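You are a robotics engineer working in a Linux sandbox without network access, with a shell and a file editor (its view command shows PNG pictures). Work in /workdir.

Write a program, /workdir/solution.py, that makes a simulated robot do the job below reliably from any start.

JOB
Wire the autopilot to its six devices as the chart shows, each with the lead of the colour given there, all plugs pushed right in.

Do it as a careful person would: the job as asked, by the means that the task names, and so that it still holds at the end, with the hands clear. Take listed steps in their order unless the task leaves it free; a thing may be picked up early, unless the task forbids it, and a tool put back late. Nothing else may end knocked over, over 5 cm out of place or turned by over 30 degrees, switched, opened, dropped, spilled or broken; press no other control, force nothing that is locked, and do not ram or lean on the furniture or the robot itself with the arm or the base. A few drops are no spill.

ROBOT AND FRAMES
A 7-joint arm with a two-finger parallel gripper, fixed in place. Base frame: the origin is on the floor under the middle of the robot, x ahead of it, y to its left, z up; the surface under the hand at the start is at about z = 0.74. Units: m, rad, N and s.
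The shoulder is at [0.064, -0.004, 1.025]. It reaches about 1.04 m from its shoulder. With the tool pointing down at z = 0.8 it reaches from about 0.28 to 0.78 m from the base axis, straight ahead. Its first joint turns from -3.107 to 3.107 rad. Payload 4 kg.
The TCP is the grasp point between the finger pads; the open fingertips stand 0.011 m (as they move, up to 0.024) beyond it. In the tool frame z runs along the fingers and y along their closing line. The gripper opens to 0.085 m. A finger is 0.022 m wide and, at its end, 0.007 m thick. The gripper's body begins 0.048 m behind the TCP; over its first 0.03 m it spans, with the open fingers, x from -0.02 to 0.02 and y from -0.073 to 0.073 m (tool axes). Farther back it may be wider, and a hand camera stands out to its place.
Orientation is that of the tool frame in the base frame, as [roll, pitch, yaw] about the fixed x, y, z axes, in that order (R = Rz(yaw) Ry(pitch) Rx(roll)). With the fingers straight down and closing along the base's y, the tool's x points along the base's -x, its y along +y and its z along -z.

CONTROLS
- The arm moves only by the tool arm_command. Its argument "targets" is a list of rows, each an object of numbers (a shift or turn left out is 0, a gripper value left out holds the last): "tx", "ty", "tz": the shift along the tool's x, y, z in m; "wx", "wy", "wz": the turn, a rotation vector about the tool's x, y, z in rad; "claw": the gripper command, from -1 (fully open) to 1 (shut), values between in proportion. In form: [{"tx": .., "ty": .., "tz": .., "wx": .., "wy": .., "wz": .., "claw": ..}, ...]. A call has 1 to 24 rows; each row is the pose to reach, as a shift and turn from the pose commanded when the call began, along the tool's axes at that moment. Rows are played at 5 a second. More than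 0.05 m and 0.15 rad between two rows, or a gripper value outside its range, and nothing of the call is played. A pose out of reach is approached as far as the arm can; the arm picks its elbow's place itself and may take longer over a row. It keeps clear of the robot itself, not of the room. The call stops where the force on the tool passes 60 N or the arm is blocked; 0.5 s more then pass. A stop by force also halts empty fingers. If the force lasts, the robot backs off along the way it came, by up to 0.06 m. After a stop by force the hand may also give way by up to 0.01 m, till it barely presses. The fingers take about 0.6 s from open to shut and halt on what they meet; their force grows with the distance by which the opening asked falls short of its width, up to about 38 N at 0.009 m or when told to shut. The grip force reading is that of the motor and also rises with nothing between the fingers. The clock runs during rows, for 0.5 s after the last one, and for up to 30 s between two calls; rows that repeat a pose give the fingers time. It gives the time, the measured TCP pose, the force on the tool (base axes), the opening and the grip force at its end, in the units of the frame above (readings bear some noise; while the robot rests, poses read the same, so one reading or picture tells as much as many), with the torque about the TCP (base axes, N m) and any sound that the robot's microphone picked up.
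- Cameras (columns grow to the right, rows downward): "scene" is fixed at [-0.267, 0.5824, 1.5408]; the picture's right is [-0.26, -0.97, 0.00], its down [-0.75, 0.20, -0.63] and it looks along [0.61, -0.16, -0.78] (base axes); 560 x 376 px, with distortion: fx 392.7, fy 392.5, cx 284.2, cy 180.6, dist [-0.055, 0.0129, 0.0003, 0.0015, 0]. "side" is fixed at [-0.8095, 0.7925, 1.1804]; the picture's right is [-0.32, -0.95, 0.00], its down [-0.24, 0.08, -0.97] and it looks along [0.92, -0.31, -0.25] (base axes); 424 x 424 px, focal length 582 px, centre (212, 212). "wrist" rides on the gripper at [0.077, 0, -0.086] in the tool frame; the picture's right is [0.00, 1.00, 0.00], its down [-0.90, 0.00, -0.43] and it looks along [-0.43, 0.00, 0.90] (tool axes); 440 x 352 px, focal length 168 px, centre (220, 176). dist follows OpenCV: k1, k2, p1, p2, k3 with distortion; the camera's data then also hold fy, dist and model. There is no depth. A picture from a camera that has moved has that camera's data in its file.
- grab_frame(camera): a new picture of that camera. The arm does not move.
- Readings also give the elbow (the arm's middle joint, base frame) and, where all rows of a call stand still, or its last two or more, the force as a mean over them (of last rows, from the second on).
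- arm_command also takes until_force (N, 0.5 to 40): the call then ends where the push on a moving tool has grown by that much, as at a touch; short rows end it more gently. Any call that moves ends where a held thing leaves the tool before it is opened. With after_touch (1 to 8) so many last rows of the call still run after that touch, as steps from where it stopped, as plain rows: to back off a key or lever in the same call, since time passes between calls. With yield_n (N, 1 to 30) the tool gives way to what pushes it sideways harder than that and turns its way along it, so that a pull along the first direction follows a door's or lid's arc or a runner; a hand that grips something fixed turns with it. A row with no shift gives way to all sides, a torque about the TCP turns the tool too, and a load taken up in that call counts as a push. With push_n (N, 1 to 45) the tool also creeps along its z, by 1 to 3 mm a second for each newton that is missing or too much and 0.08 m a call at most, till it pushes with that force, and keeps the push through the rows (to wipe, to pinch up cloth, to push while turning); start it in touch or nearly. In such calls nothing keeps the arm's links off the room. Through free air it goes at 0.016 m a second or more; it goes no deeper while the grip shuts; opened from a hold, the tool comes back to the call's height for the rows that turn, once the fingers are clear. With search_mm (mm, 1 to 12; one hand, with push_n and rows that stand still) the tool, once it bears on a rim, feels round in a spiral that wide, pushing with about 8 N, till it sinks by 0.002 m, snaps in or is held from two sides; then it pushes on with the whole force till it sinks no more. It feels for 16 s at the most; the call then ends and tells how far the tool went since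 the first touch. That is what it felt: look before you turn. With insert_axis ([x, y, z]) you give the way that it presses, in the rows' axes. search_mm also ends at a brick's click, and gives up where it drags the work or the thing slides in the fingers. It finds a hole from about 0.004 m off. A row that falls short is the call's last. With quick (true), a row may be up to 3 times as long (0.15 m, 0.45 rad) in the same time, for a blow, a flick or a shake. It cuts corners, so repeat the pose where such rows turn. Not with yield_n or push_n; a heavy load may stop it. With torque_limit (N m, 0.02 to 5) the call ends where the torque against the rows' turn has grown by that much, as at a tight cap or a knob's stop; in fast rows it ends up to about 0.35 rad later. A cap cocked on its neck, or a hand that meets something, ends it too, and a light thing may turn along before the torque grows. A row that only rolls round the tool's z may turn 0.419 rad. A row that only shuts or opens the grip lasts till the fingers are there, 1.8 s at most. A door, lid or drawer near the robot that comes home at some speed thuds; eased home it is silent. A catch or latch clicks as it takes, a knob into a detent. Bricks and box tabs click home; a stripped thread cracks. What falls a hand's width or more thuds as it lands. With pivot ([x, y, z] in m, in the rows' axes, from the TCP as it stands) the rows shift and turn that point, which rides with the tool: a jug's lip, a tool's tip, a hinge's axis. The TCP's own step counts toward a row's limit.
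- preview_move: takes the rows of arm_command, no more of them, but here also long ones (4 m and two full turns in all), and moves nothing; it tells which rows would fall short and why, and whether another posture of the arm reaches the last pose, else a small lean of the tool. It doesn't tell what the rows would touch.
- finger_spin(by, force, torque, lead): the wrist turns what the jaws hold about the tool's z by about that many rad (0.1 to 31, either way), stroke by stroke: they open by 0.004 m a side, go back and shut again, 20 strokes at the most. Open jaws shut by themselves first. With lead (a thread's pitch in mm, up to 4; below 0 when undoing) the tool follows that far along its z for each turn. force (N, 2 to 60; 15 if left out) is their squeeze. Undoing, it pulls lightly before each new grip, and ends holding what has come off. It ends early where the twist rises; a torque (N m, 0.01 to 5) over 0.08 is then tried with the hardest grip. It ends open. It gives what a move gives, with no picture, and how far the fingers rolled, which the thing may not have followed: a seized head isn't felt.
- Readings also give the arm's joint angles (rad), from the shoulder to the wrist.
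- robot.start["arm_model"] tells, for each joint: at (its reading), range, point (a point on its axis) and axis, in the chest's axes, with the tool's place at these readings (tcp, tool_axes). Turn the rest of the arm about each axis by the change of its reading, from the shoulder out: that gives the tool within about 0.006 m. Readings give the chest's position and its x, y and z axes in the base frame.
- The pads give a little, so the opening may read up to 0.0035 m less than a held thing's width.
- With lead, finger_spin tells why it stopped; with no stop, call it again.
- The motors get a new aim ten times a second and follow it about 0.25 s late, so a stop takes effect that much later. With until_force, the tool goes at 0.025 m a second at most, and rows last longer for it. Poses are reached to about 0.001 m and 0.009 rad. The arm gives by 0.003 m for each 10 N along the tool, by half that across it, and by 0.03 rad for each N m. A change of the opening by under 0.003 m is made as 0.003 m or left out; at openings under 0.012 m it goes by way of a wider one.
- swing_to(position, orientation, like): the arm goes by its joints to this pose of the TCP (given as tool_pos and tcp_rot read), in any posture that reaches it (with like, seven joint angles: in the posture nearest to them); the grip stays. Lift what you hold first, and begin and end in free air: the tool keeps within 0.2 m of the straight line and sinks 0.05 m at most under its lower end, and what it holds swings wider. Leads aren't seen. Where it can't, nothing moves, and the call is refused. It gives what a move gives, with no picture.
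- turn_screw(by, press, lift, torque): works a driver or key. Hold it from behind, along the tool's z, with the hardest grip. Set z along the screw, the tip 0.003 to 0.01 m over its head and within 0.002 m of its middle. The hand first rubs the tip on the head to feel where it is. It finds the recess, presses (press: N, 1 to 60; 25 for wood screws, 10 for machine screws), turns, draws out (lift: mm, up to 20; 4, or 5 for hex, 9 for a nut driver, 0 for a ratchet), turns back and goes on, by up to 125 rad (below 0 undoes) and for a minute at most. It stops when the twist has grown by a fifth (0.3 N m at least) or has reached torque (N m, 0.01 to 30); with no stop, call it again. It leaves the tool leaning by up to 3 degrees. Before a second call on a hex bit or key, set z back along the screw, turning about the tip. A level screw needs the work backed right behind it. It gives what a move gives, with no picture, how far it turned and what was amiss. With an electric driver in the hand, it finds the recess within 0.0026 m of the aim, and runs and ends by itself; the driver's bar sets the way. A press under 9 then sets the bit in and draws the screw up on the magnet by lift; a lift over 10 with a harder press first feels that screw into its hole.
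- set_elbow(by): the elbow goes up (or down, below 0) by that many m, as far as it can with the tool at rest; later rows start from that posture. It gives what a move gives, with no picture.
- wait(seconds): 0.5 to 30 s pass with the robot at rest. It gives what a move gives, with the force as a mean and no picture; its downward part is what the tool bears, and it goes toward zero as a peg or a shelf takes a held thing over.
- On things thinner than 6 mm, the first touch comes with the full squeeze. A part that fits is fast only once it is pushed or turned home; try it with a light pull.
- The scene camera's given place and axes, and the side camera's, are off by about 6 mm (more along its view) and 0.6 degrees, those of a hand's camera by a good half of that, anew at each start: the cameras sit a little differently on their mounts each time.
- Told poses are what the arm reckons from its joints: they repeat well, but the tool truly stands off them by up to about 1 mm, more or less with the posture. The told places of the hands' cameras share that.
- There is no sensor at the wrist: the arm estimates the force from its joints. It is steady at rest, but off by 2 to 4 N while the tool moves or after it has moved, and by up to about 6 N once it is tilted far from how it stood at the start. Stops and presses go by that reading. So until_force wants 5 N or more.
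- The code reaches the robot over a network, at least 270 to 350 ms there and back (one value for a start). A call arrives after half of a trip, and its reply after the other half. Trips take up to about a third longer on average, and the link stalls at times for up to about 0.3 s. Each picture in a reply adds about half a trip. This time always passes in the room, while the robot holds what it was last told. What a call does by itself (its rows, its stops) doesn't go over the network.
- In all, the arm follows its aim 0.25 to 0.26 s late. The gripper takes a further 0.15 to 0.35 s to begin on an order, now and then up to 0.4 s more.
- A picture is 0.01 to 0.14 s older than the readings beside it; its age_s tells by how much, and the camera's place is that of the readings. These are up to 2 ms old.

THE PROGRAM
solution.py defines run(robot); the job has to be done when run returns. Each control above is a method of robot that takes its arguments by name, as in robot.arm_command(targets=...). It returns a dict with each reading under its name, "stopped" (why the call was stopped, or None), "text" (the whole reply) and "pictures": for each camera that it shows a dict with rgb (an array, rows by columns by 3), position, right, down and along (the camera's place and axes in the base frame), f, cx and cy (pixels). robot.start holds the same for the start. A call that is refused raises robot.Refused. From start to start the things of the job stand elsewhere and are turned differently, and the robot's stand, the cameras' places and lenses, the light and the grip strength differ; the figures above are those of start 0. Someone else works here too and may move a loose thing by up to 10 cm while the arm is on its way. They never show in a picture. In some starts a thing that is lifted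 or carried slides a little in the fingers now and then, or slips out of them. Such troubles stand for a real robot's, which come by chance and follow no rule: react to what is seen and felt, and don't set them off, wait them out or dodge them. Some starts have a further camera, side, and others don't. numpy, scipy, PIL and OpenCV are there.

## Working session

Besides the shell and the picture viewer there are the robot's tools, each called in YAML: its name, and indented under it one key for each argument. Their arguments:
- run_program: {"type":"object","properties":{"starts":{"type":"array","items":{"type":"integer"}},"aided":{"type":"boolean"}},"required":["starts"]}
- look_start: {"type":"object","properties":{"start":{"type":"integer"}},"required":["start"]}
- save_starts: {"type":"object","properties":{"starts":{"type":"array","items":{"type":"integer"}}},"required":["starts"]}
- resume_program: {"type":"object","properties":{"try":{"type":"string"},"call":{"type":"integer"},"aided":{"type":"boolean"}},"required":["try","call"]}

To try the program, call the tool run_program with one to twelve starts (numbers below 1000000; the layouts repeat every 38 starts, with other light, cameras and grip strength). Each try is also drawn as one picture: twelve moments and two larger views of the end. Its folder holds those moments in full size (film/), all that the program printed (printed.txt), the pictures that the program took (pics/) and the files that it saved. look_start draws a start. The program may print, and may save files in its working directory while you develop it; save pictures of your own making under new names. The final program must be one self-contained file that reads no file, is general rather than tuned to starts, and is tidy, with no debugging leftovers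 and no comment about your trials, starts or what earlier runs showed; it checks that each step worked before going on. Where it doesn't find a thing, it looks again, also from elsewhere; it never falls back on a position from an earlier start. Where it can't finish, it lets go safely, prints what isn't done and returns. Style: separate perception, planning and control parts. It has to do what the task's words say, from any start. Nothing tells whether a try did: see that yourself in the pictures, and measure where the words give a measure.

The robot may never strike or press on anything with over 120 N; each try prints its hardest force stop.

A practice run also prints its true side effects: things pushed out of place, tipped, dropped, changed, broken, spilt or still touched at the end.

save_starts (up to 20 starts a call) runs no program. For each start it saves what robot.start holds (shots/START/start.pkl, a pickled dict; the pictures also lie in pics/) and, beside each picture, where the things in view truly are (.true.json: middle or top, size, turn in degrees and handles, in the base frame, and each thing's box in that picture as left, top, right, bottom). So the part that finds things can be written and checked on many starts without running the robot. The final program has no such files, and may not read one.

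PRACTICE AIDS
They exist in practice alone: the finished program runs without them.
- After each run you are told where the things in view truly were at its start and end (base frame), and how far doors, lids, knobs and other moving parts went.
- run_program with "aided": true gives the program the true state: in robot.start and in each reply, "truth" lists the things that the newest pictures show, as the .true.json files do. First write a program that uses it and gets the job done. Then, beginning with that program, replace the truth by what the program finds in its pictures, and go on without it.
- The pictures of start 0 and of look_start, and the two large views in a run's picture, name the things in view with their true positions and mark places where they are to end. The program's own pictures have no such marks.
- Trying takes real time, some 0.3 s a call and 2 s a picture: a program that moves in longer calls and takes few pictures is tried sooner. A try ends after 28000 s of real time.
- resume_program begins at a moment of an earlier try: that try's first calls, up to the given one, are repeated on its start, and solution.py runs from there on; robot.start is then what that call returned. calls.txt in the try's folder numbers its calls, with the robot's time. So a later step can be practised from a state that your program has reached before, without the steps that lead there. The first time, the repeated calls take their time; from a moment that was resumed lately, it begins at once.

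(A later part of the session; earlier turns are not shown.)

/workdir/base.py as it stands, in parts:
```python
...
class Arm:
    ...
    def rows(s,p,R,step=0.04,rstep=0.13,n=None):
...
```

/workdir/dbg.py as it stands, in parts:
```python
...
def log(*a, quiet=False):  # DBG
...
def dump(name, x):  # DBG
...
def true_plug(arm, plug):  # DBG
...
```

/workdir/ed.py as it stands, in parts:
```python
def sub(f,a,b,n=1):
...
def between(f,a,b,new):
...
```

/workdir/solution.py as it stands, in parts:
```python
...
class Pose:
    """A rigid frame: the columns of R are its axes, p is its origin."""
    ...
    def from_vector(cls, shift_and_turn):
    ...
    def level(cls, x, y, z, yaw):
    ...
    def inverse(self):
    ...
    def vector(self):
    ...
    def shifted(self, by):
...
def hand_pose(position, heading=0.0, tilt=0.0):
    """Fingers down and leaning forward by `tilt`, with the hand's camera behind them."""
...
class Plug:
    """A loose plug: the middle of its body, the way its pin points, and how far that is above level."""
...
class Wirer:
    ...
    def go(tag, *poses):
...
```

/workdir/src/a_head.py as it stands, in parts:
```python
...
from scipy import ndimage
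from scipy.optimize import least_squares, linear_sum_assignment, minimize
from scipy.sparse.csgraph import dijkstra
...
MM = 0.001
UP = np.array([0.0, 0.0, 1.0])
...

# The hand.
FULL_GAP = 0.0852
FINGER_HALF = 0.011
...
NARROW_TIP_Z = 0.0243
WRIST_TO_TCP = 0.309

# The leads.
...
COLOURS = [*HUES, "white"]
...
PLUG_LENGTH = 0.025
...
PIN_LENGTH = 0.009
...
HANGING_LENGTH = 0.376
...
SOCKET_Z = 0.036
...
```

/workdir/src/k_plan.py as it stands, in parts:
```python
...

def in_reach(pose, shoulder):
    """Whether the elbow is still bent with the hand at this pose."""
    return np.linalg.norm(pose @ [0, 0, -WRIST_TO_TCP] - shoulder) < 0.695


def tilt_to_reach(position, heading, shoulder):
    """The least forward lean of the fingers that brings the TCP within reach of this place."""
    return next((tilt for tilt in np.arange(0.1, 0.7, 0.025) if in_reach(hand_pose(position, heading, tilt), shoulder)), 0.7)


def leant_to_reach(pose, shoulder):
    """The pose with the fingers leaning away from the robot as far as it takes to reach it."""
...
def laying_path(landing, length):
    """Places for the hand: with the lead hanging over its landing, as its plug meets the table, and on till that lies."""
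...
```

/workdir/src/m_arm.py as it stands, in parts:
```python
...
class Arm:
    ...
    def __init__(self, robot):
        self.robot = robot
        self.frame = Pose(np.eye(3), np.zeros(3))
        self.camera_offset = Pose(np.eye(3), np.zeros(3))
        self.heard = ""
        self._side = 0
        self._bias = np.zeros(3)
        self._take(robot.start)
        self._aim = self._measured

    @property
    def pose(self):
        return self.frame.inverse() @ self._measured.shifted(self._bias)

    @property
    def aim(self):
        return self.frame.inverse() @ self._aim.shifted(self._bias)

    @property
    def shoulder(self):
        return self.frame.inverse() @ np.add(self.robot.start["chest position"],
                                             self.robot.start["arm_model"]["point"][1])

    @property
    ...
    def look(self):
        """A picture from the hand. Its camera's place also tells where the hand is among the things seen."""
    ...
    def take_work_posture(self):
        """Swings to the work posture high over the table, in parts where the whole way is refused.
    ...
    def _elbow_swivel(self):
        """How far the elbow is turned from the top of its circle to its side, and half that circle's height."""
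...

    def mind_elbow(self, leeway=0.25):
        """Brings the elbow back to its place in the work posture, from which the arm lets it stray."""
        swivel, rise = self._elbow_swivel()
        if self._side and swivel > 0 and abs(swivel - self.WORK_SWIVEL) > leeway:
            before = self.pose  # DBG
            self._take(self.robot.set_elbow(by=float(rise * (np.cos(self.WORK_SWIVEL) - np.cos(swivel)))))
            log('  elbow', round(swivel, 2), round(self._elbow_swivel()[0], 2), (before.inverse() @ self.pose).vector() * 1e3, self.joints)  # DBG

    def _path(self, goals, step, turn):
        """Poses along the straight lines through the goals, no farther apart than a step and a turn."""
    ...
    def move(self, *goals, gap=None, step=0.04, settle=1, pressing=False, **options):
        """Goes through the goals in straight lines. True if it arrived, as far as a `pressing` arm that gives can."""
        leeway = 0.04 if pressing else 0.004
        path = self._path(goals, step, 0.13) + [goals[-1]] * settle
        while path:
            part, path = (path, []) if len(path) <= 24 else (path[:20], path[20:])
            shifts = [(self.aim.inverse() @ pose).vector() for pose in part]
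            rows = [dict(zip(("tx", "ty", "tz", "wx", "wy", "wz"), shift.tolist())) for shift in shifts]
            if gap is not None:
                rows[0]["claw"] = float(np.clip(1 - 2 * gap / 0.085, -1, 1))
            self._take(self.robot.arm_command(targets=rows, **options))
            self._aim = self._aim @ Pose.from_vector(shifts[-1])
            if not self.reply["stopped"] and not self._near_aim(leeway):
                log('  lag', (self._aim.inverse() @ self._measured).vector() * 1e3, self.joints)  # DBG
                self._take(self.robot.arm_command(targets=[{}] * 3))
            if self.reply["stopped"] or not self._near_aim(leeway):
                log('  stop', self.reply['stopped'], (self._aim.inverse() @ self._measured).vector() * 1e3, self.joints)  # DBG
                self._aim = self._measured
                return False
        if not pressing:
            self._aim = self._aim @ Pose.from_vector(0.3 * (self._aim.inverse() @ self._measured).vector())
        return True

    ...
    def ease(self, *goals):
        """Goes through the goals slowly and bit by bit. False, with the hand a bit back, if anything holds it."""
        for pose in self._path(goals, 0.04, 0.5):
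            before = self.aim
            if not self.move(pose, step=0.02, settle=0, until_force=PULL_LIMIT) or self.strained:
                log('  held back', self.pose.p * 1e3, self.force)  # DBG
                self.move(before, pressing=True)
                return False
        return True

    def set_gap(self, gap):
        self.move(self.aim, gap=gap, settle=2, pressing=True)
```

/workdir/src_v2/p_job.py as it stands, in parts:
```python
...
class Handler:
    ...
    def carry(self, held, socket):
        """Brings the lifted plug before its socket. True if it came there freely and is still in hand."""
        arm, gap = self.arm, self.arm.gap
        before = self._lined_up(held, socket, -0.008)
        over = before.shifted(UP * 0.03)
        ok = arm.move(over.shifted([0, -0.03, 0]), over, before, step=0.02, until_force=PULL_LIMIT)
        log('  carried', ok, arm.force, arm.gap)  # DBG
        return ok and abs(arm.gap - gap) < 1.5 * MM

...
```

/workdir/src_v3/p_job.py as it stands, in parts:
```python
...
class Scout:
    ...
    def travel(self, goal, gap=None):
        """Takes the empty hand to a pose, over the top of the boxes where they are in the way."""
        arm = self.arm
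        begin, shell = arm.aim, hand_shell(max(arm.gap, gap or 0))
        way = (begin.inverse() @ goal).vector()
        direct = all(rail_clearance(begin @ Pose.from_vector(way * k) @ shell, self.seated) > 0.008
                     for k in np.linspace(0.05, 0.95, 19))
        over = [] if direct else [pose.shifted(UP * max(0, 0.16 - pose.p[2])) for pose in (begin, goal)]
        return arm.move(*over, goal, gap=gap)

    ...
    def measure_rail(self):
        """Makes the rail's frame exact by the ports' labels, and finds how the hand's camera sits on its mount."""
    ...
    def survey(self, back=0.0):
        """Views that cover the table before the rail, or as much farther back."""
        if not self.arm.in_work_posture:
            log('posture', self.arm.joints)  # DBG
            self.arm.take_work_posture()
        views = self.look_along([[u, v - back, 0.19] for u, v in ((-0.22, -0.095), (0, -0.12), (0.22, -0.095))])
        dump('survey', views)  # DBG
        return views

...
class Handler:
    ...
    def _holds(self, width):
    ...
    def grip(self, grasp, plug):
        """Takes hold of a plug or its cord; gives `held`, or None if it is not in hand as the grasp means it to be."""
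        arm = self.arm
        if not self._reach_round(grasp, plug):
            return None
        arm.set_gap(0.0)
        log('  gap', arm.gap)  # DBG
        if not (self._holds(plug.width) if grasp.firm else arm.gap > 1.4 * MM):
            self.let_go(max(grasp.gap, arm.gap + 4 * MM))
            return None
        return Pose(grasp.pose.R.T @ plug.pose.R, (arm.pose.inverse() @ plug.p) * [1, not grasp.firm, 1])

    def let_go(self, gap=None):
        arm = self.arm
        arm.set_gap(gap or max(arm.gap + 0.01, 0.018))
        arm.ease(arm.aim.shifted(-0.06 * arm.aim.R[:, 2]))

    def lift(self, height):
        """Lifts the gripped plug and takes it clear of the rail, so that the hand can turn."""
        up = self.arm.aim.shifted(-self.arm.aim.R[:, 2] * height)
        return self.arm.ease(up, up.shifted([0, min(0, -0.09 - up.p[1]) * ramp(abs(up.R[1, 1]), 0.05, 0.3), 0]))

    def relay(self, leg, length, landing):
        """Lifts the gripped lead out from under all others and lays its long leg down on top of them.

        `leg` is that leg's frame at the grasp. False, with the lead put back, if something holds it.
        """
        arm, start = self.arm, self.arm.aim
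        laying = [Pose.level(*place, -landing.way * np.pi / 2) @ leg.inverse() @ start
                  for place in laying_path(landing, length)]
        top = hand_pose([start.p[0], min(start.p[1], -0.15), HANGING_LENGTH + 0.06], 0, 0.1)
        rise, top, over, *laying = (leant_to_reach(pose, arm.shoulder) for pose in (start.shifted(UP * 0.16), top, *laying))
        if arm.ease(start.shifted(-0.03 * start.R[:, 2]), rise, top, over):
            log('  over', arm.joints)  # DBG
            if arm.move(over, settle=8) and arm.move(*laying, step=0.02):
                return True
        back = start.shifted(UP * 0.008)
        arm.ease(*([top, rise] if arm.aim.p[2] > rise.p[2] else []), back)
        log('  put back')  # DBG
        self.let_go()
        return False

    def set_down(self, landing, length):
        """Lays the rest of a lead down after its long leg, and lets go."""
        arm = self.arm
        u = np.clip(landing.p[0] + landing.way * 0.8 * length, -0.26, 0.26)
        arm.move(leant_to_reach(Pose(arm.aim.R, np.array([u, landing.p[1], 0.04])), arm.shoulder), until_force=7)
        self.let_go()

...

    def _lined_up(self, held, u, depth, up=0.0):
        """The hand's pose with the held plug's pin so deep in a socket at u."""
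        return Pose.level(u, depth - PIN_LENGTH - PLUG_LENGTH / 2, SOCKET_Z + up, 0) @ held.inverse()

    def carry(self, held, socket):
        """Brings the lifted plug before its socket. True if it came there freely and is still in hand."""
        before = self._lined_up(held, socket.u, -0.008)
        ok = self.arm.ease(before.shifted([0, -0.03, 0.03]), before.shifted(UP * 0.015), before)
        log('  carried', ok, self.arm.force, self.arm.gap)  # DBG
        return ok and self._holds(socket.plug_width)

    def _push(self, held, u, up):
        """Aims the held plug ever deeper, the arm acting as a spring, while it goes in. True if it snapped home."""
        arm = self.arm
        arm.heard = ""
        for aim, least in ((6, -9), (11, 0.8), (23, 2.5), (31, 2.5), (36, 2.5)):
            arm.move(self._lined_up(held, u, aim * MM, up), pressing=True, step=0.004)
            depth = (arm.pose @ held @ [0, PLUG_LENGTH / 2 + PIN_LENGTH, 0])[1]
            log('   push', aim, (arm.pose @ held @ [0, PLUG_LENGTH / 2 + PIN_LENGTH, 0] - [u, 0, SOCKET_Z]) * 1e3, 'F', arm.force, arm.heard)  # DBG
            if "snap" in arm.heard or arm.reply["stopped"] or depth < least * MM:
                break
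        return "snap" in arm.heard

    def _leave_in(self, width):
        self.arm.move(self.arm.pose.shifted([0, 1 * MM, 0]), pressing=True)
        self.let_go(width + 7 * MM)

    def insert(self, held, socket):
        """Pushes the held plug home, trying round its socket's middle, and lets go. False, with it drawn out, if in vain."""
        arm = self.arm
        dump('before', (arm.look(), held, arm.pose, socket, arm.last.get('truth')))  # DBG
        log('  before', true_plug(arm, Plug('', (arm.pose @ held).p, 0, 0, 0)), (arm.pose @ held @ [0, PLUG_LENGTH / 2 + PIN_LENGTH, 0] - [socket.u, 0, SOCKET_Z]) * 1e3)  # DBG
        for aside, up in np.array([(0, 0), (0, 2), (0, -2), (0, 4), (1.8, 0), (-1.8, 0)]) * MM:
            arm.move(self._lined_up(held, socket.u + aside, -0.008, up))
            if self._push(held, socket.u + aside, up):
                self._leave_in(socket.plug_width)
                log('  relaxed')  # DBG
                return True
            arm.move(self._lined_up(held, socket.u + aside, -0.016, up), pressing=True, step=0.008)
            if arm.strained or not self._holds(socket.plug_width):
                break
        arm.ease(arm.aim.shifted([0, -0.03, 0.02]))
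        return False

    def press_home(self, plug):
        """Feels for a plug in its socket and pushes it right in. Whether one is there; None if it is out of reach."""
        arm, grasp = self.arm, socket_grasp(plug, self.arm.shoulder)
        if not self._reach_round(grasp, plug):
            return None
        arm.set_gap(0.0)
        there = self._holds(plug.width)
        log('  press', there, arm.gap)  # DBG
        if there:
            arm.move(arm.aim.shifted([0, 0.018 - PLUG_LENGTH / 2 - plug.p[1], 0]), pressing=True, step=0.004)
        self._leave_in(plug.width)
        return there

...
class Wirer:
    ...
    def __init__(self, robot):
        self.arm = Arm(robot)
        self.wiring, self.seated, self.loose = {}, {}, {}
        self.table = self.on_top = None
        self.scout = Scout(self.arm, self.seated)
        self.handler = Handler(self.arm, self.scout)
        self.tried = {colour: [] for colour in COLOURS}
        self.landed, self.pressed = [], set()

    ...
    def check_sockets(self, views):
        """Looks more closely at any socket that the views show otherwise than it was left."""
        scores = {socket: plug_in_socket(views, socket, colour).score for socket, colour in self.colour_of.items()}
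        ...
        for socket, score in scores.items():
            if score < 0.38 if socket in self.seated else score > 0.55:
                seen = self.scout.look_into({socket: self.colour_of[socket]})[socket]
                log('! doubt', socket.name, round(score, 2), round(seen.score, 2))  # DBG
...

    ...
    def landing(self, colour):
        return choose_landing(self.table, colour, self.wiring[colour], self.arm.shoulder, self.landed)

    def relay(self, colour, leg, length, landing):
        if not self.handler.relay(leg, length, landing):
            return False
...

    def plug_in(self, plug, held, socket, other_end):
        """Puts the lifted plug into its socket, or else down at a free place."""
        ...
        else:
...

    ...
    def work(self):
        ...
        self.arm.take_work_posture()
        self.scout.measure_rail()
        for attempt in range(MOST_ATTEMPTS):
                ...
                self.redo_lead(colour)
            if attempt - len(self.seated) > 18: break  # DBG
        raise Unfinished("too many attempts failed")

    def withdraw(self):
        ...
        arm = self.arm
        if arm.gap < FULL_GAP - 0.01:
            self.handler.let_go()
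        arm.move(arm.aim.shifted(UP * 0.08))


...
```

```bash
cd /workdir; python3 - <<'E'
from ed import *
f='m_arm.py'
sub(f,'''    def mind_elbow(self, leeway=0.25):''','''    def mind_elbow(self):''')
sub(f,'''abs(swivel - self.WORK_SWIVEL) > leeway:
            before = self.pose  # DBG
''','''abs(swivel - self.WORK_SWIVEL) > 0.3:
''')
sub(f,'''round(self._elbow_swivel()[0], 2), (before.inverse() @ self.pose).vector() * 1e3, self.joints)''','''round(self._elbow_swivel()[0], 2), self.joints)''')
sub(f,'''    @property
    def strained(self):''','''    def roam(self, *goals, gap=None):
        """Goes briskly through goals in free air. True if it arrived."""
        for pose in self._path(goals, 1.0, 0.7):
            if not self.move(pose, gap=gap):
                return False
            self.mind_elbow()
        return True

    @property
    def strained(self):''')
sub(f,'''                self.move(before, pressing=True)
                return False
        return True
''','''                self.move(before, pressing=True)
                return False
            self.mind_elbow()
        return True
''')
sub(f,'''        self._side = 0
''','''        self._side, self._shut = 0, False
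''')
sub(f,'''    @property
    def joints(self):''','''    @property
    def holding(self):
        return self._shut and self.gap > 0.6 * MM

    @property
    def joints(self):''')
sub(f,'''                rows[0]["claw"] = float(np.clip(1 - 2 * gap / 0.085, -1, 1))
''','''                rows[0]["claw"] = float(np.clip(1 - 2 * gap / 0.085, -1, 1))
                self._shut = gap == 0
''')

f='k_plan.py'
between(f,'def in_reach(','def tilt_to_reach','''def in_reach(pose, shoulder):
    """Whether the hand can be at this pose with the elbow still bent and the wrist not bent too far."""
    wrist = pose @ [0, 0, -WRIST_TO_TCP] - shoulder
    span = np.linalg.norm(wrist)
    forearm_angle = np.arccos(np.clip((span ** 2 + FOREARM ** 2 - UPPER_ARM ** 2) / (2 * span * FOREARM), -1, 1))
    return span < UPPER_ARM + FOREARM - 0.04 and np.arccos(pose.R[:, 2] @ wrist / span) - 0.7 * forearm_angle < 1.83


''')
sub('a_head.py','''# The hand.
''','''# The arm and the hand.
UPPER_ARM, FOREARM, WRIST_TO_TCP = 0.421, 0.314, 0.309
''')
sub('a_head.py','''WRIST_TO_TCP = 0.309
''','')

f='p_job.py'
sub(f,'return arm.move(*over, goal, gap=gap)','return arm.roam(*over, goal, gap=gap)')
sub(f,'''        self.arm.take_work_posture()
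        self.scout.measure_rail()''','''        self.scout.measure_rail()''')
sub(f,'else arm.gap > 1.4 * MM):','else arm.holding):')
between(f,'    def let_go(','    def lift(','''    def let_go(self, gap=None):
        """Opens the fingers and draws them back. What they still hold high up is brought down to the table first."""
        arm = self.arm
        for v in (-0.15, -0.1, -0.2):
            if arm.holding and arm.aim.p[2] > 0.1:
                log('  come down', arm.aim.p * 1e3)  # DBG
                arm.ease(leant_to_reach(hand_pose([np.clip(arm.aim.p[0], -0.25, 0.25), v, 0.05]), arm.shoulder))
        arm.set_gap(gap or max(arm.gap + 0.01, 0.018))
        arm.ease(arm.aim.shifted(-0.06 * arm.aim.R[:, 2] * (arm.aim.p[2] < 0.15)))

''')
between(f,'''        laying = [Pose.level(*place''','''    def set_down(''','''        laying = [Pose.level(*place, -1.4 * landing.way) @ leg.inverse() @ start for place in laying_path(landing, length)]
        top = hand_pose([start.p[0], min(start.p[1], -0.15), HANGING_LENGTH + 0.06], 0, 0.1)
        rise, top, over, *laying = (leant_to_reach(pose, arm.shoulder) for pose in (start.shifted(UP * 0.16), top, *laying))
        way_back = [start.shifted(UP * 0.008)]
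        for pose in (start.shifted(-0.03 * start.R[:, 2]), rise, top, over):
            if not (arm.ease(pose) and arm.holding):
                break
            way_back.insert(0, pose)
        else:
            log('  over', arm.joints)  # DBG
            if arm.move(over, settle=8) and arm.move(*laying, step=0.02) and arm.holding:
                return True
        log('  put back', arm.gap)  # DBG
        if arm.holding:
            arm.ease(*way_back)
        self.let_go()
        return False

''')
between(f,'    def _lined_up(','    def carry(','''    @staticmethod
    def _lined_up(held, socket, depth):
        """The hand's pose with the held plug's pin so deep in a socket."""
        return Pose.level(socket.u, depth - PIN_LENGTH - PLUG_LENGTH / 2, SOCKET_Z, 0) @ held.inverse()

''')
sub(f,'before = self._lined_up(held, socket.u, -0.008)','before = self._lined_up(held, socket, -0.008)')
between(f,'    def _push(','    def _leave_in(','''    def _push(self, held, socket):
        """Aims the held plug ever deeper, the arm acting as a spring, till it snaps home or goes no farther.

        Gives how far it went in under the harder part of the push.
        """
        arm, depths = self.arm, [-np.inf]
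        for aim in (6, 11, 23, 31):
            arm.move(self._lined_up(held, socket, aim * MM), pressing=True, step=0.004)
            depths.append((arm.pose @ held).p[1])
            log('   push', aim, (arm.pose @ held @ [0, PLUG_LENGTH / 2 + PIN_LENGTH, 0] - [socket.u, 0, SOCKET_Z]) * 1e3, 'F', arm.force, arm.heard)  # DBG
            if "snap" in arm.heard or arm.reply["stopped"] or depths[-1] - depths[-2] < 0.4 * MM:
                break
        return np.diff(depths[2:4]).sum()

    def _grip_anew(self, width):
        """Lets a plug that is wedged half way in come straight."""
        log('  anew')  # DBG
        self.arm.move(self.arm.pose, pressing=True)
        self.arm.set_gap(width + 5 * MM)
        self.arm.set_gap(0.0)

''')
between(f,'    def insert(','    def press_home(','''    def insert(self, held, socket):
        """Pushes the held plug home and lets go. False, with it drawn out again, if that is in vain.

        Further tries allow for a plug that dips or sits lower or higher in the fingers than it seemed to.
        """
        arm, width = self.arm, socket.plug_width
        dump('before', (arm.look(), held, arm.pose, socket, arm.last.get('truth')))  # DBG
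        log('  before', true_plug(arm, Plug('', (arm.pose @ held).p, 0, 0, 0)), (arm.pose @ held @ [0, PLUG_LENGTH / 2 + PIN_LENGTH, 0] - [socket.u, 0, SOCKET_Z]) * 1e3)  # DBG
        arm.heard = ""
        for dip, lower in ((0, 0), (0.08, 0.5), (0, 2.5), (0.17, 1), (0, -2)):
            guess = held @ Pose.from_vector([0, 0, -lower * MM, -dip, 0, 0])
            if not arm.move(self._lined_up(guess, socket, -0.008)):
                break
            if self._push(guess, socket) > 1.5 * MM and "snap" not in arm.heard:
                self._grip_anew(width)
                self._push(guess, socket)
            if "snap" in arm.heard:
                self._leave_in(width)
                log('  relaxed')  # DBG
                return True
            arm.move(self._lined_up(guess, socket, -0.016), pressing=True, step=0.008)
            if arm.strained or not self._holds(width):
                break
        arm.ease(arm.aim.shifted([0, -0.03, 0.02]))
        return False

''')
sub(f,'''            if score < 0.38 if socket in self.seated else score > 0.55:''','''            if score != 0 and (score < 0.38 if socket in self.seated else score > 0.55):''')
sub(f,'''        self.landed, self.pressed = [], set()''','''        self.landed = {colour: [] for colour in COLOURS}
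        self.pressed = set()''')
sub(f,'self.arm.shoulder, self.landed)','self.arm.shoulder, self.landed[colour][-3:])')
between(f,'''        if not self.handler.relay(leg, length, landing):''','''    def plug_in(''','''        self.landed[colour].append(landing.p)
        self.on_top = colour if self.handler.relay(leg, length, landing) else None
        return self.on_top is not None

''')
sub(f,'''        if arm.gap < FULL_GAP - 0.01:
            self.handler.let_go()
        arm.move(arm.aim.shifted(UP * 0.08))''','''        if arm.gap < FULL_GAP - 0.01:
            self.handler.let_go()
        arm.move(arm.aim.shifted(UP * np.clip(0.3 - arm.aim.p[2], 0, 0.1)))''')
sub('a_head.py','least_squares, linear_sum_assignment, minimize','least_squares, linear_sum_assignment, minimize')
E
./mk.sh dbg.py; grep -n "linear_sum\|minimize" src/*.py | cut -c1-120; grep -n WRIST_TO src/*.py | cut -c1-140; python3 - <<'E'
import solution as S, numpy as np
np.set_printoptions(precision=2,suppress=True)
for sh in ([-0.09,-0.52,0.285],[0.18,-0.62,0.285],[0.08,-0.69,0.285],[-0.03,-0.5,0.285]):
    sh=np.array(sh); out=[]
    for p,h in (([0.24,-0.2,0.438],1.4),([-0.24,-0.2,0.438],-1.4),([0,-0.2,0.438],1.4),([-0.27,-0.15,0.436],0),([0.28,-0.02,0.055],0),([0.22,-0.095,0.19],0)):
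        a=S.hand_pose(p,h,0.12); b=S.leant_to_reach(a,sh); out.append(np.linalg.norm((a.inverse()@b).vector()[3:]))
    print(sh,np.array(out),S.tilt_to_reach([0,0.06,0.41],0,sh),S.tilt_to_reach([-0.215,0.045,0.15],0,sh))
E
```

```text
src/a_head.py:15:from scipy.optimize import least_squares, linear_sum_assignment, minimize
src/c_coarse.py:24:    best = minimize(lambda x: -score(x[None])[0], start, method="Nelder-Mead",
src/a_head.py:26:UPPER_ARM, FOREARM, WRIST_TO_TCP = 0.421, 0.314, 0.309
src/k_plan.py:81:    wrist = pose @ [0, 0, -WRIST_TO_TCP] - shoulder
src/m_arm.py:117:        wrist, elbow = self.pose @ [0, 0, -WRIST_TO_TCP], self.frame.inverse() @ self.reply["elbow"]
[-0.09 -0.52  0.28] [0.2  0.15 0.15 0.   0.   0.  ] 0.15 0.1
[ 0.18 -0.62  0.28] [0.12 0.3  0.05 0.3  0.   0.  ] 0.47499999999999987 0.3999999999999999
[ 0.08 -0.69  0.28] [0.18 0.25 0.1  0.28 0.   0.  ] 0.5999999999999999 0.42499999999999993
[-0.03 -0.5   0.28] [0.18 0.17 0.15 0.03 0.   0.  ] 0.125 0.1
```

```bash
cd /workdir; sed -i 's/least_squares, linear_sum_assignment, minimize/least_squares, minimize/' src/a_head.py; sed -i 's/len(self.seated) > 18: break/len(self.seated) > 15: break/' src/p_job.py; ./mk.sh dbg.py; cat > chk.py <<'E'
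# undefined-name check
import ast,builtins,sys
src=open('solution.py').read(); t=ast.parse(src)
names=set(dir(builtins))
for n in ast.walk(t):
    if isinstance(n,(ast.FunctionDef,ast.ClassDef)): names.add(n.name)
    if isinstance(n,ast.arg): names.add(n.arg)
    if isinstance(n,ast.Name) and isinstance(n.ctx,ast.Store): names.add(n.id)
    if isinstance(n,(ast.Import,ast.ImportFrom)):
        for a in n.names: names.add((a.asname or a.name).split('.')[0])
    if isinstance(n,ast.ExceptHandler) and n.name: names.add(n.name)
used={n.id for n in ast.walk(t) if isinstance(n,ast.Name) and isinstance(n.ctx,ast.Load)}
print('undefined',used-names)
attrs={n.attr for n in ast.walk(t) if isinstance(n,ast.Attribute)}
defs={n.name for n in ast.walk(t) if isinstance(n,(ast.FunctionDef,ast.ClassDef))}|{x.id for n in t.body if isinstance(n,ast.Assign) for x in ast.walk(n) if isinstance(x,ast.Name) and isinstance(x.ctx,ast.Store)}
print('unused',{d for d in defs-used-attrs if not d.startswith('__')})
own={n.attr for n in ast.walk(t) if isinstance(n,ast.Attribute) and isinstance(n.ctx,ast.Load) and (isinstance(n.value,ast.Name) and n.value.id in('self','arm','handler') or isinstance(n.value,ast.Attribute) and n.value.attr in('arm','handler','scout'))}
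stored={n.attr for n in ast.walk(t) if isinstance(n,ast.Attribute) and isinstance(n.ctx,ast.Store)}
print('attrs?',own-stored-names)
E
python3 chk.py
```

```text
undefined set()
unused set()
attrs? set()
```

run_program:
  starts: [0,4,9,12,17,22,29,36,2,10,24,33]
  aided: true

```text
start 0: the program ran to its end; ended at 1318 s after 708 calls; force stops 0; side effects: none; picture: runs/022_start0/film.png
truly, at the start (base frame, m): blue lead middle [0.16, 0.445, 0.744]; blue plug middle [0.201, 0.554, 0.746], turned -9.0 degrees; blue plug middle [0.159, 0.559, 0.746], turned -9.0 degrees; yellow lead middle [0.244, 0.422, 0.743]; yellow plug middle [0.359, 0.419, 0.746], turned -79.0 degrees; yellow plug middle [0.353, 0.46, 0.746], turned -81.0 degrees; white lead middle [-0.003, 0.528, 0.742]; white plug middle [0.103, 0.574, 0.746], turned -56.0 degrees; white plug middle [0.079, 0.609, 0.746], turned -56.0 degrees; green lead middle [0.42, 0.144, 0.744]; green plug middle [0.488, 0.237, 0.746], turned -42.0 degrees; green plug middle [0.497, 0.221, 0.746], turned -40.0 degrees; orange lead middle [0.209, 0.389, 0.744]; orange plug middle [0.233, 0.499, 0.747], turned -26.0 degrees; orange plug middle [0.277, 0.487, 0.747], turned -23.0 degrees; red lead middle [0.387, 0.193, 0.742]
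truly, at the end (base frame, m): blue lead middle [0.182, 0.56, 0.764]; blue plug middle [0.171, 0.694, 0.776], turned -44.0 degrees; blue plug middle [0.309, 0.557, 0.776], turned 134.0 degrees; yellow lead middle [0.231, 0.523, 0.772]; yellow plug middle [0.216, 0.648, 0.777], turned -44.0 degrees; yellow plug middle [0.357, 0.509, 0.776], turned 135.0 degrees; white lead middle [0.25, 0.477, 0.772]; white plug middle [0.263, 0.603, 0.776], turned 135.0 degrees; white plug middle [0.381, 0.485, 0.776], turned -45.0 degrees; green lead middle [0.34, 0.401, 0.769]; green plug middle [0.475, 0.39, 0.776], turned -45.0 degrees; green plug middle [0.333, 0.532, 0.776], turned 135.0 degrees; orange lead middle [0.401, 0.323, 0.767]; orange plug middle [0.521, 0.344, 0.776], turned -45.0 degrees; orange plug middle [0.429, 0.436, 0.776], turned 135.0 degrees; red lead middle [0.419, 0.314, 0.756]
attempts 15

start 4: the program ran to its end; ended at 1253 s after 683 calls; force stops 0; side effects: none; picture: runs/022_start4/film.png
truly, at the start (base frame, m): blue lead middle [0.216, 0.497, 0.743]; blue plug middle [0.288, 0.587, 0.746], turned -31.0 degrees; blue plug middle [0.251, 0.607, 0.746], turned -28.0 degrees; yellow lead middle [0.347, 0.409, 0.743]; yellow plug middle [0.43, 0.454, 0.746], turned -83.0 degrees; yellow plug middle [0.425, 0.496, 0.746], turned -83.0 degrees; white lead middle [0.114, 0.557, 0.742]; white plug middle [0.207, 0.625, 0.746], turned -43.0 degrees; white plug middle [0.177, 0.654, 0.746], turned -43.0 degrees; green lead middle [0.549, 0.181, 0.742]; green plug middle [0.558, 0.295, 0.746], turned -15.0 degrees; green plug middle [0.599, 0.284, 0.746], turned -16.0 degrees; orange lead middle [0.228, 0.427, 0.743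]; orange plug middle [0.328, 0.486, 0.746], turned -67.0 degrees; orange plug middle [0.341, 0.446, 0.746], turned -71.0 degrees; red lead middle [0.298, 0.331, 0.743]
truly, at the end (base frame, m): blue lead middle [0.207, 0.588, 0.756]; blue plug middle [0.344, 0.592, 0.776], turned -45.0 degrees; blue plug middle [0.206, 0.73, 0.776], turned -44.0 degrees; yellow lead middle [0.273, 0.535, 0.764]; yellow plug middle [0.392, 0.544, 0.776], turned -46.0 degrees; yellow plug middle [0.252, 0.684, 0.776], turned -44.0 degrees; white lead middle [0.29, 0.506, 0.769]; white plug middle [0.298, 0.638, 0.776], turned -45.0 degrees; white plug middle [0.417, 0.52, 0.776], turned 135.0 degrees; green lead middle [0.369, 0.427, 0.762]; green plug middle [0.368, 0.568, 0.776], turned -44.0 degrees; green plug middle [0.51, 0.426, 0.776], turned -46.0 degrees; orange lead middle [0.443, 0.363, 0.771]; orange plug middle [0.557, 0.38, 0.776], turned 135.0 degrees; orange plug middle [0.465, 0.472, 0.776], turned -45.0 degrees; red lead middle [0.453, 0.367, 0.753]
attempts 14

start 9: the program ran to its end; ended at 1458 s after 799 calls; force stops 0; side effects: none; picture: runs/022_start9/film.png
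truly, at the start (base frame, m): blue lead middle [0.152, 0.52, 0.743]; blue plug middle [0.233, 0.606, 0.746], turned -38.0 degrees; blue plug middle [0.194, 0.624, 0.746], turned -32.0 degrees; yellow lead middle [0.303, 0.327, 0.742]; yellow plug middle [0.382, 0.411, 0.746], turned -33.0 degrees; yellow plug middle [0.346, 0.433, 0.746], turned -33.0 degrees; white lead middle [0.012, 0.658, 0.741]; white plug middle [0.128, 0.659, 0.746], turned -79.0 degrees; white plug middle [0.12, 0.7, 0.746], turned -79.0 degrees; green lead middle [0.475, 0.171, 0.742]; green plug middle [0.538, 0.268, 0.746], turned -44.0 degrees; green plug middle [0.568, 0.239, 0.746], turned -44.0 degrees; orange lead middle [0.182, 0.493, 0.743]; orange plug middle [0.277, 0.557, 0.746], turned -64.0 degrees; orange plug middle [0.295, 0.521, 0.746], turned -68.0 degrees; red lead middle [0.32, 0.216, 0.742]
truly, at the end (base frame, m): blue lead middle [0.181, 0.552, 0.767]; blue plug middle [0.171, 0.694, 0.776], turned -44.0 degrees; blue plug middle [0.308, 0.556, 0.777], turned 135.0 degrees; yellow lead middle [0.218, 0.506, 0.756]; yellow plug middle [0.357, 0.509, 0.776], turned -46.0 degrees; yellow plug middle [0.217, 0.648, 0.776], turned -44.0 degrees; white lead middle [0.26, 0.474, 0.766]; white plug middle [0.263, 0.602, 0.775], turned -45.0 degrees; white plug middle [0.381, 0.485, 0.776], turned 135.0 degrees; green lead middle [0.337, 0.401, 0.768]; green plug middle [0.475, 0.391, 0.776], turned -46.0 degrees; green plug middle [0.333, 0.533, 0.776], turned 135.0 degrees; orange lead middle [0.396, 0.324, 0.758]; orange plug middle [0.521, 0.344, 0.776], turned -45.0 degrees; orange plug middle [0.429, 0.436, 0.776], turned 60.0 degrees; red lead middle [0.419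, 0.313, 0.757]
attempts 18

start 12: the program ran to its end; ended at 1515 s after 819 calls; force stops 0; side effects: none; picture: runs/022_start12/film.png
truly, at the start (base frame, m): blue lead middle [0.429, 0.382, 0.743]; blue plug middle [0.517, 0.31, 0.746], turned -116.0 degrees; blue plug middle [0.539, 0.346, 0.746], turned -119.0 degrees; yellow lead middle [0.423, 0.123, 0.743]; yellow plug middle [0.498, 0.038, 0.746], turned -125.0 degrees; yellow plug middle [0.526, 0.07, 0.746], turned -125.0 degrees; white lead middle [0.354, 0.404, 0.743]; white plug middle [0.477, 0.424, 0.747], turned -64.0 degrees; white plug middle [0.43, 0.489, 0.746], turned -61.0 degrees; green lead middle [0.412, -0.136, 0.742]; green plug middle [0.521, -0.102, 0.746], turned -83.0 degrees; green plug middle [0.526, -0.144, 0.746], turned -84.0 degrees; orange lead middle [0.405, 0.178, 0.743]; orange plug middle [0.517, 0.199, 0.746], turned -87.0 degrees; orange plug middle [0.518, 0.157, 0.746], turned -93.0 degrees; red lead middle [0.434, -0.01, 0.742]
truly, at the end (base frame, m): blue lead middle [0.474, 0.319, 0.764]; blue plug middle [0.562, 0.42, 0.776], turned -90.0 degrees; blue plug middle [0.562, 0.225, 0.776], turned 89.0 degrees; yellow lead middle [0.461, 0.252, 0.761]; yellow plug middle [0.562, 0.157, 0.776], turned -90.0 degrees; yellow plug middle [0.562, 0.355, 0.776], turned -89.0 degrees; white lead middle [0.47, 0.219, 0.767]; white plug middle [0.562, 0.29, 0.776], turned 90.0 degrees; white plug middle [0.562, 0.123, 0.776], turned -91.0 degrees; green lead middle [0.464, 0.091, 0.758]; green plug middle [0.562, 0.191, 0.776], turned -90.0 degrees; green plug middle [0.562, -0.01, 0.776], turned -90.0 degrees; orange lead middle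 [0.465, -0.02, 0.763]; orange plug middle [0.562, -0.075, 0.776], turned 116.0 degrees; orange plug middle [0.562, 0.055, 0.776], turned -90.0 degrees; red lead middle [0.468, -0.026, 0.755]
attempts 18

start 17: the program ran to its end; ended at 1164 s after 616 calls; force stops 0; side effects: none; picture: runs/022_start17/film.png
truly, at the start (base frame, m): blue lead middle [0.395, -0.315, 0.742]; blue plug middle [0.488, -0.382, 0.746], turned -117.0 degrees; blue plug middle [0.505, -0.344, 0.746], turned -121.0 degrees; yellow lead middle [0.322, -0.496, 0.742]; yellow plug middle [0.412, -0.567, 0.746], turned -118.0 degrees; yellow plug middle [0.432, -0.53, 0.746], turned -118.0 degrees; white lead middle [0.521, -0.264, 0.742]; white plug middle [0.615, -0.333, 0.746], turned -116.0 degrees; white plug middle [0.633, -0.295, 0.746], turned -116.0 degrees; green lead middle [0.072, -0.575, 0.743]; green plug middle [0.189, -0.58, 0.746], turned -102.0 degrees; green plug middle [0.175, -0.62, 0.747], turned -103.0 degrees; orange lead middle [0.45, -0.365, 0.743]; orange plug middle [0.554, -0.425, 0.746], turned -131.0 degrees; orange plug middle [0.517, -0.451, 0.746], turned -123.0 degrees; red lead middle [0.187, -0.626, 0.742]
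truly, at the end (base frame, m): blue lead middle [0.518, -0.348, 0.754]; blue plug middle [0.521, -0.486, 0.776], turned -136.0 degrees; blue plug middle [0.659, -0.348, 0.776], turned -135.0 degrees; yellow lead middle [0.472, -0.393, 0.757]; yellow plug middle [0.473, -0.534, 0.776], turned -136.0 degrees; yellow plug middle [0.613, -0.394, 0.776], turned -134.0 degrees; white lead middle [0.442, -0.427, 0.771]; white plug middle [0.567, -0.44, 0.776], turned 45.0 degrees; white plug middle [0.449, -0.558, 0.776], turned -135.0 degrees; green lead middle [0.363, -0.514, 0.767]; green plug middle [0.354, -0.651, 0.776], turned -137.0 degrees; green plug middle [0.497, -0.51, 0.776], turned 45.0 degrees; orange lead middle [0.293, -0.583, 0.77]; orange plug middle [0.309, -0.698, 0.776], turned -135.0 degrees; orange plug middle [0.401, -0.606, 0.776], turned 45.0 degrees; red lead middle [0.285, -0.6, 0.767]
attempts 13

start 22: the program ran to its end; ended at 1281 s after 684 calls; force stops 0; side effects: none; picture: runs/022_start22/film.png
truly, at the start (base frame, m): blue lead middle [0.213, 0.505, 0.742]; blue plug middle [0.309, 0.568, 0.746], turned -46.0 degrees; blue plug middle [0.279, 0.599, 0.746], turned -46.0 degrees; yellow lead middle [0.367, 0.379, 0.742]; yellow plug middle [0.457, 0.452, 0.746], turned -38.0 degrees; yellow plug middle [0.424, 0.478, 0.746], turned -37.0 degrees; white lead middle [0.264, 0.624, 0.742]; white plug middle [0.363, 0.62, 0.746], turned -23.0 degrees; white plug middle [0.324, 0.636, 0.746], turned -23.0 degrees; green lead middle [0.589, 0.148, 0.742]; green plug middle [0.59, 0.263, 0.746], turned -11.0 degrees; green plug middle [0.631, 0.255, 0.746], turned -11.0 degrees; orange lead middle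 [0.394, 0.425, 0.743]; orange plug middle [0.45, 0.526, 0.746], turned -40.0 degrees; orange plug middle [0.483, 0.499, 0.746], turned -40.0 degrees; red lead middle [0.457, 0.353, 0.742]
truly, at the end (base frame, m): blue lead middle [0.295, 0.593, 0.769]; blue plug middle [0.277, 0.729, 0.776], turned -44.0 degrees; blue plug middle [0.415, 0.592, 0.776], turned 135.0 degrees; yellow lead middle [0.321, 0.545, 0.764]; yellow plug middle [0.463, 0.544, 0.776], turned -45.0 degrees; yellow plug middle [0.323, 0.684, 0.776], turned -45.0 degrees; white lead middle [0.341, 0.552, 0.759]; white plug middle [0.487, 0.52, 0.776], turned -45.0 degrees; white plug middle [0.369, 0.638, 0.776], turned -44.0 degrees; green lead middle [0.439, 0.428, 0.762]; green plug middle [0.439, 0.568, 0.776], turned -45.0 degrees; green plug middle [0.581, 0.426, 0.776], turned -46.0 degrees; orange lead middle [0.515, 0.368, 0.771]; orange plug middle [0.627, 0.38, 0.776], turned 135.0 degrees; orange plug middle [0.535, 0.472, 0.776], turned -44.0 degrees; red lead middle [0.521, 0.352, 0.762]
attempts 14

start 29: the program ran to its end; ended at 1721 s after 949 calls; force stops 0; side effects: none; picture: runs/022_start29/film.png
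truly, at the start (base frame, m): blue lead middle [0.071, 0.51, 0.742]; blue plug middle [0.181, 0.543, 0.746], turned -63.0 degrees; blue plug middle [0.162, 0.58, 0.746], turned -63.0 degrees; yellow lead middle [0.31, 0.355, 0.747]; yellow plug middle [0.349, 0.456, 0.746], turned -19.0 degrees; yellow plug middle [0.309, 0.47, 0.746], turned -19.0 degrees; white lead middle [0.09, 0.584, 0.742]; white plug middle [0.189, 0.649, 0.746], turned -34.0 degrees; white plug middle [0.155, 0.672, 0.746], turned -34.0 degrees; green lead middle [0.399, 0.227, 0.742]; green plug middle [0.493, 0.293, 0.746], turned -66.0 degrees; green plug middle [0.51, 0.255, 0.746], turned -66.0 degrees; orange lead middle [0.184, 0.508, 0.742]; orange plug middle [0.229, 0.612, 0.746], turned -66.0 degrees; orange plug middle [0.246, 0.573, 0.746], turned -66.0 degrees; red lead middle [0.249, 0.314, 0.742]
truly, at the end (base frame, m): blue lead middle [0.148, 0.596, 0.762]; blue plug middle [0.273, 0.592, 0.776], turned -45.0 degrees; blue plug middle [0.136, 0.729, 0.776], turned 137.0 degrees; yellow lead middle [0.187, 0.538, 0.766]; yellow plug middle [0.321, 0.544, 0.776], turned -44.0 degrees; yellow plug middle [0.182, 0.683, 0.776], turned -41.0 degrees; white lead middle [0.224, 0.498, 0.757]; white plug middle [0.346, 0.52, 0.776], turned -45.0 degrees; white plug middle [0.228, 0.638, 0.776], turned -45.0 degrees; green lead middle [0.305, 0.434, 0.768]; green plug middle [0.439, 0.426, 0.776], turned 134.0 degrees; green plug middle [0.297, 0.568, 0.776], turned -45.0 degrees; orange lead middle [0.392, 0.337, 0.759]; orange plug middle [0.393, 0.471, 0.776], turned -45.0 degrees; orange plug middle [0.486, 0.38, 0.776], turned -45.0 degrees; red lead middle [0.412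, 0.348, 0.772]
attempts 22

start 36: the program ran to its end; ended at 1764 s after 1011 calls; force stops 0; side effects: none; picture: runs/022_start36/film.png
truly, at the start (base frame, m): blue lead middle [0.361, -0.182, 0.742]; blue plug middle [0.403, -0.288, 0.746], turned -146.0 degrees; blue plug middle [0.439, -0.267, 0.746], turned -147.0 degrees; yellow lead middle [0.191, -0.415, 0.742]; yellow plug middle [0.269, -0.5, 0.746], turned -127.0 degrees; yellow plug middle [0.294, -0.467, 0.746], turned -127.0 degrees; white lead middle [0.33, -0.122, 0.744]; white plug middle [0.432, -0.179, 0.747], turned -112.0 degrees; white plug middle [0.444, -0.14, 0.746], turned -108.0 degrees; green lead middle [-0.01, -0.559, 0.742]; green plug middle [0.103, -0.579, 0.746], turned -111.0 degrees; green plug middle [0.088, -0.618, 0.746], turned -111.0 degrees; orange lead middle [0.246, -0.312, 0.742]; orange plug middle [0.351, -0.359, 0.746], turned -124.0 degrees; orange plug middle [0.327, -0.394, 0.746], turned -124.0 degrees; red lead middle [0.091, -0.498, 0.742]
truly, at the end (base frame, m): blue lead middle [0.418, -0.247, 0.766]; blue plug middle [0.553, -0.242, 0.776], turned -134.0 degrees; blue plug middle [0.415, -0.38, 0.776], turned 44.0 degrees; yellow lead middle [0.377, -0.303, 0.763]; yellow plug middle [0.507, -0.287, 0.776], turned -135.0 degrees; yellow plug middle [0.367, -0.428, 0.776], turned -134.0 degrees; white lead middle [0.336, -0.322, 0.769]; white plug middle [0.461, -0.334, 0.776], turned 45.0 degrees; white plug middle [0.343, -0.452, 0.776], turned -135.0 degrees; green lead middle [0.248, -0.406, 0.76]; green plug middle [0.391, -0.404, 0.776], turned -135.0 degrees; green plug middle [0.249, -0.546, 0.776], turned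 -135.0 degrees; orange lead middle [0.173, -0.472, 0.766]; orange plug middle [0.295, -0.5, 0.776], turned 45.0 degrees; orange plug middle [0.203, -0.592, 0.776], turned -135.0 degrees; red lead middle [0.183, -0.495, 0.762]
attempts 21

start 2: the program ran to its end; ended at 1074 s after 580 calls; force stops 0; side effects: none; picture: runs/022_start2/film.png
truly, at the start (base frame, m): blue lead middle [0.131, 0.472, 0.743]; blue plug middle [0.247, 0.483, 0.746], turned -74.0 degrees; blue plug middle [0.233, 0.523, 0.746], turned -75.0 degrees; yellow lead middle [0.341, 0.283, 0.743]; yellow plug middle [0.456, 0.296, 0.746], turned -70.0 degrees; yellow plug middle [0.442, 0.336, 0.746], turned -74.0 degrees; white lead middle [0.186, 0.51, 0.742]; white plug middle [0.301, 0.523, 0.746], turned -73.0 degrees; white plug middle [0.288, 0.564, 0.746], turned -73.0 degrees; green lead middle [0.431, 0.142, 0.742]; green plug middle [0.525, 0.207, 0.746], turned -66.0 degrees; green plug middle [0.542, 0.169, 0.746], turned -66.0 degrees; orange lead middle [0.319, 0.277, 0.745]; orange plug middle [0.355, 0.387, 0.746], turned -32.0 degrees; orange plug middle [0.392, 0.365, 0.747], turned -27.0 degrees; red lead middle [0.499, 0.187, 0.747]
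truly, at the end (base frame, m): blue lead middle [0.166, 0.48, 0.766]; blue plug middle [0.208, 0.369, 0.75], turned 172.0 degrees; blue plug middle [0.241, 0.624, 0.776], turned 135.0 degrees; yellow lead middle [0.341, 0.283, 0.743]; yellow plug middle [0.456, 0.296, 0.746], turned -70.0 degrees; yellow plug middle [0.442, 0.336, 0.746], turned -74.0 degrees; white lead middle [0.19, 0.499, 0.742]; white plug middle [0.301, 0.522, 0.746], turned -58.0 degrees; white plug middle [0.288, 0.564, 0.746], turned -73.0 degrees; green lead middle [0.431, 0.142, 0.742]; green plug middle [0.525, 0.207, 0.746], turned -66.0 degrees; green plug middle [0.542, 0.169, 0.746], turned -66.0 degrees; orange lead middle [0.319, 0.277, 0.745]; orange plug middle [0.355, 0.387, 0.746], turned -32.0 degrees; orange plug middle [0.392, 0.365, 0.747], turned -27.0 degrees; red lead middle [0.499, 0.187, 0.747]
Not done: too many attempts failed. Still without a plug: RECEIVER, BUZZER, RADIO, AIRSPEED, POWER, port A, port B, port C, port D, port E, port F.

start 10: the program ran to its end; ended at 1315 s after 726 calls; force stops 0; side effects: none; picture: runs/022_start10/film.png
truly, at the start (base frame, m): blue lead middle [0.159, 0.527, 0.742]; blue plug middle [0.246, 0.603, 0.746], turned -40.0 degrees; blue plug middle [0.213, 0.627, 0.746], turned -34.0 degrees; yellow lead middle [0.263, 0.42, 0.742]; yellow plug middle [0.373, 0.466, 0.746], turned -64.0 degrees; yellow plug middle [0.342, 0.495, 0.746], turned -63.0 degrees; white lead middle [-0.024, 0.594, 0.742]; white plug middle [0.091, 0.609, 0.746], turned -72.0 degrees; white plug middle [0.078, 0.649, 0.746], turned -72.0 degrees; green lead middle [0.487, 0.242, 0.742]; green plug middle [0.498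, 0.356, 0.746], turned -16.0 degrees; green plug middle [0.539, 0.344, 0.746], turned -16.0 degrees; orange lead middle [0.207, 0.47, 0.742]; orange plug middle [0.275, 0.562, 0.746], turned -41.0 degrees; orange plug middle [0.301, 0.538, 0.746], turned -50.0 degrees; red lead middle [0.277, 0.292, 0.742]
truly, at the end (base frame, m): blue lead middle [0.168, 0.627, 0.757]; blue plug middle [0.309, 0.627, 0.776], turned -45.0 degrees; blue plug middle [0.171, 0.765, 0.776], turned -45.0 degrees; yellow lead middle [0.217, 0.577, 0.756]; yellow plug middle [0.357, 0.579, 0.776], turned -46.0 degrees; yellow plug middle [0.217, 0.719, 0.776], turned -44.0 degrees; white lead middle [0.247, 0.54, 0.762]; white plug middle [0.381, 0.555, 0.776], turned -45.0 degrees; white plug middle [0.263, 0.673, 0.776], turned -45.0 degrees; green lead middle [0.344, 0.475, 0.766]; green plug middle [0.475, 0.461, 0.776], turned -45.0 degrees; green plug middle [0.333, 0.603, 0.776], turned 136.0 degrees; orange lead middle [0.406, 0.387, 0.765]; orange plug middle [0.521, 0.415, 0.776], turned 135.0 degrees; orange plug middle [0.429, 0.507, 0.776], turned -45.0 degrees; red lead middle [0.427, 0.392, 0.772]
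attempts 14

start 24: the program ran to its end; ended at 1786 s after 945 calls; force stops 0; side effects: none; picture: runs/022_start24/film.png
truly, at the start (base frame, m): blue lead middle [0.447, 0.395, 0.742]; blue plug middle [0.552, 0.364, 0.746], turned -88.0 degrees; blue plug middle [0.566, 0.405, 0.746], turned -97.0 degrees; yellow lead middle [0.433, 0.116, 0.744]; yellow plug middle [0.548, 0.087, 0.746], turned -96.0 degrees; yellow plug middle [0.543, 0.127, 0.746], turned -92.0 degrees; white lead middle [0.397, 0.407, 0.744]; white plug middle [0.51, 0.432, 0.747], turned -70.0 degrees; white plug middle [0.493, 0.471, 0.746], turned -69.0 degrees; green lead middle [0.439, -0.142, 0.742]; green plug middle [0.519, -0.06, 0.746], turned -55.0 degrees; green plug middle [0.543, -0.094, 0.746], turned -55.0 degrees; orange lead middle [0.458, 0.188, 0.744]; orange plug middle [0.543, 0.268, 0.746], turned -56.0 degrees; orange plug middle [0.563, 0.232, 0.746], turned -57.0 degrees; red lead middle [0.49, 0.027, 0.742]
truly, at the end (base frame, m): blue lead middle [0.512, 0.372, 0.756]; blue plug middle [0.612, 0.275, 0.776], turned -90.0 degrees; blue plug middle [0.612, 0.47, 0.776], turned -89.0 degrees; yellow lead middle [0.48, 0.345, 0.756]; yellow plug middle [0.612, 0.405, 0.776], turned -90.0 degrees; yellow plug middle [0.392, 0.231, 0.751], turned -56.0 degrees; white lead middle [0.508, 0.256, 0.756]; white plug middle [0.612, 0.173, 0.776], turned -90.0 degrees; white plug middle [0.612, 0.34, 0.776], turned -90.0 degrees; green lead middle [0.513, 0.141, 0.757]; green plug middle [0.612, 0.241, 0.776], turned -89.0 degrees; green plug middle [0.612, 0.04, 0.776], turned -91.0 degrees; orange lead middle [0.509, 0.054, 0.759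]; orange plug middle [0.612, -0.025, 0.776], turned -90.0 degrees; orange plug middle [0.612, 0.105, 0.776], turned 90.0 degrees; red lead middle [0.49, 0.026, 0.742]
Not done: too many attempts failed. Still without a plug: POWER, port C, port E.

start 33: the program ran to its end; ended at 1347 s after 713 calls; force stops 0; side effects: none; picture: runs/022_start33/film.png
truly, at the start (base frame, m): blue lead middle [0.129, 0.505, 0.742]; blue plug middle [0.233, 0.546, 0.746], turned -66.0 degrees; blue plug middle [0.215, 0.585, 0.746], turned -66.0 degrees; yellow lead middle [0.34, 0.409, 0.743]; yellow plug middle [0.448, 0.454, 0.746], turned -58.0 degrees; yellow plug middle [0.422, 0.487, 0.746], turned -56.0 degrees; white lead middle [0.044, 0.499, 0.742]; white plug middle [0.141, 0.562, 0.746], turned -47.0 degrees; white plug middle [0.112, 0.592, 0.746], turned -47.0 degrees; green lead middle [0.467, 0.198, 0.742]; green plug middle [0.511, 0.304, 0.746], turned -33.0 degrees; green plug middle [0.546, 0.282, 0.746], turned -33.0 degrees; orange lead middle [0.263, 0.408, 0.744]; orange plug middle [0.3, 0.52, 0.746], turned -26.0 degrees; orange plug middle [0.331, 0.496, 0.746], turned -28.0 degrees; red lead middle [0.372, 0.279, 0.742]
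truly, at the end (base frame, m): blue lead middle [0.216, 0.605, 0.762]; blue plug middle [0.206, 0.73, 0.776], turned -45.0 degrees; blue plug middle [0.344, 0.592, 0.776], turned 134.0 degrees; yellow lead middle [0.257, 0.541, 0.763]; yellow plug middle [0.252, 0.684, 0.776], turned -44.0 degrees; yellow plug middle [0.392, 0.544, 0.776], turned 134.0 degrees; white lead middle [0.29, 0.512, 0.768]; white plug middle [0.298, 0.638, 0.776], turned -45.0 degrees; white plug middle [0.416, 0.52, 0.776], turned 135.0 degrees; green lead middle [0.378, 0.429, 0.77]; green plug middle [0.51, 0.426, 0.776], turned 135.0 degrees; green plug middle [0.368, 0.568, 0.776], turned -44.0 degrees; orange lead middle [0.439, 0.372, 0.769]; orange plug middle [0.464, 0.471, 0.777], turned -45.0 degrees; orange plug middle [0.556, 0.38, 0.776], turned 135.0 degrees; red lead middle [0.456, 0.348, 0.756]
attempts 15
```

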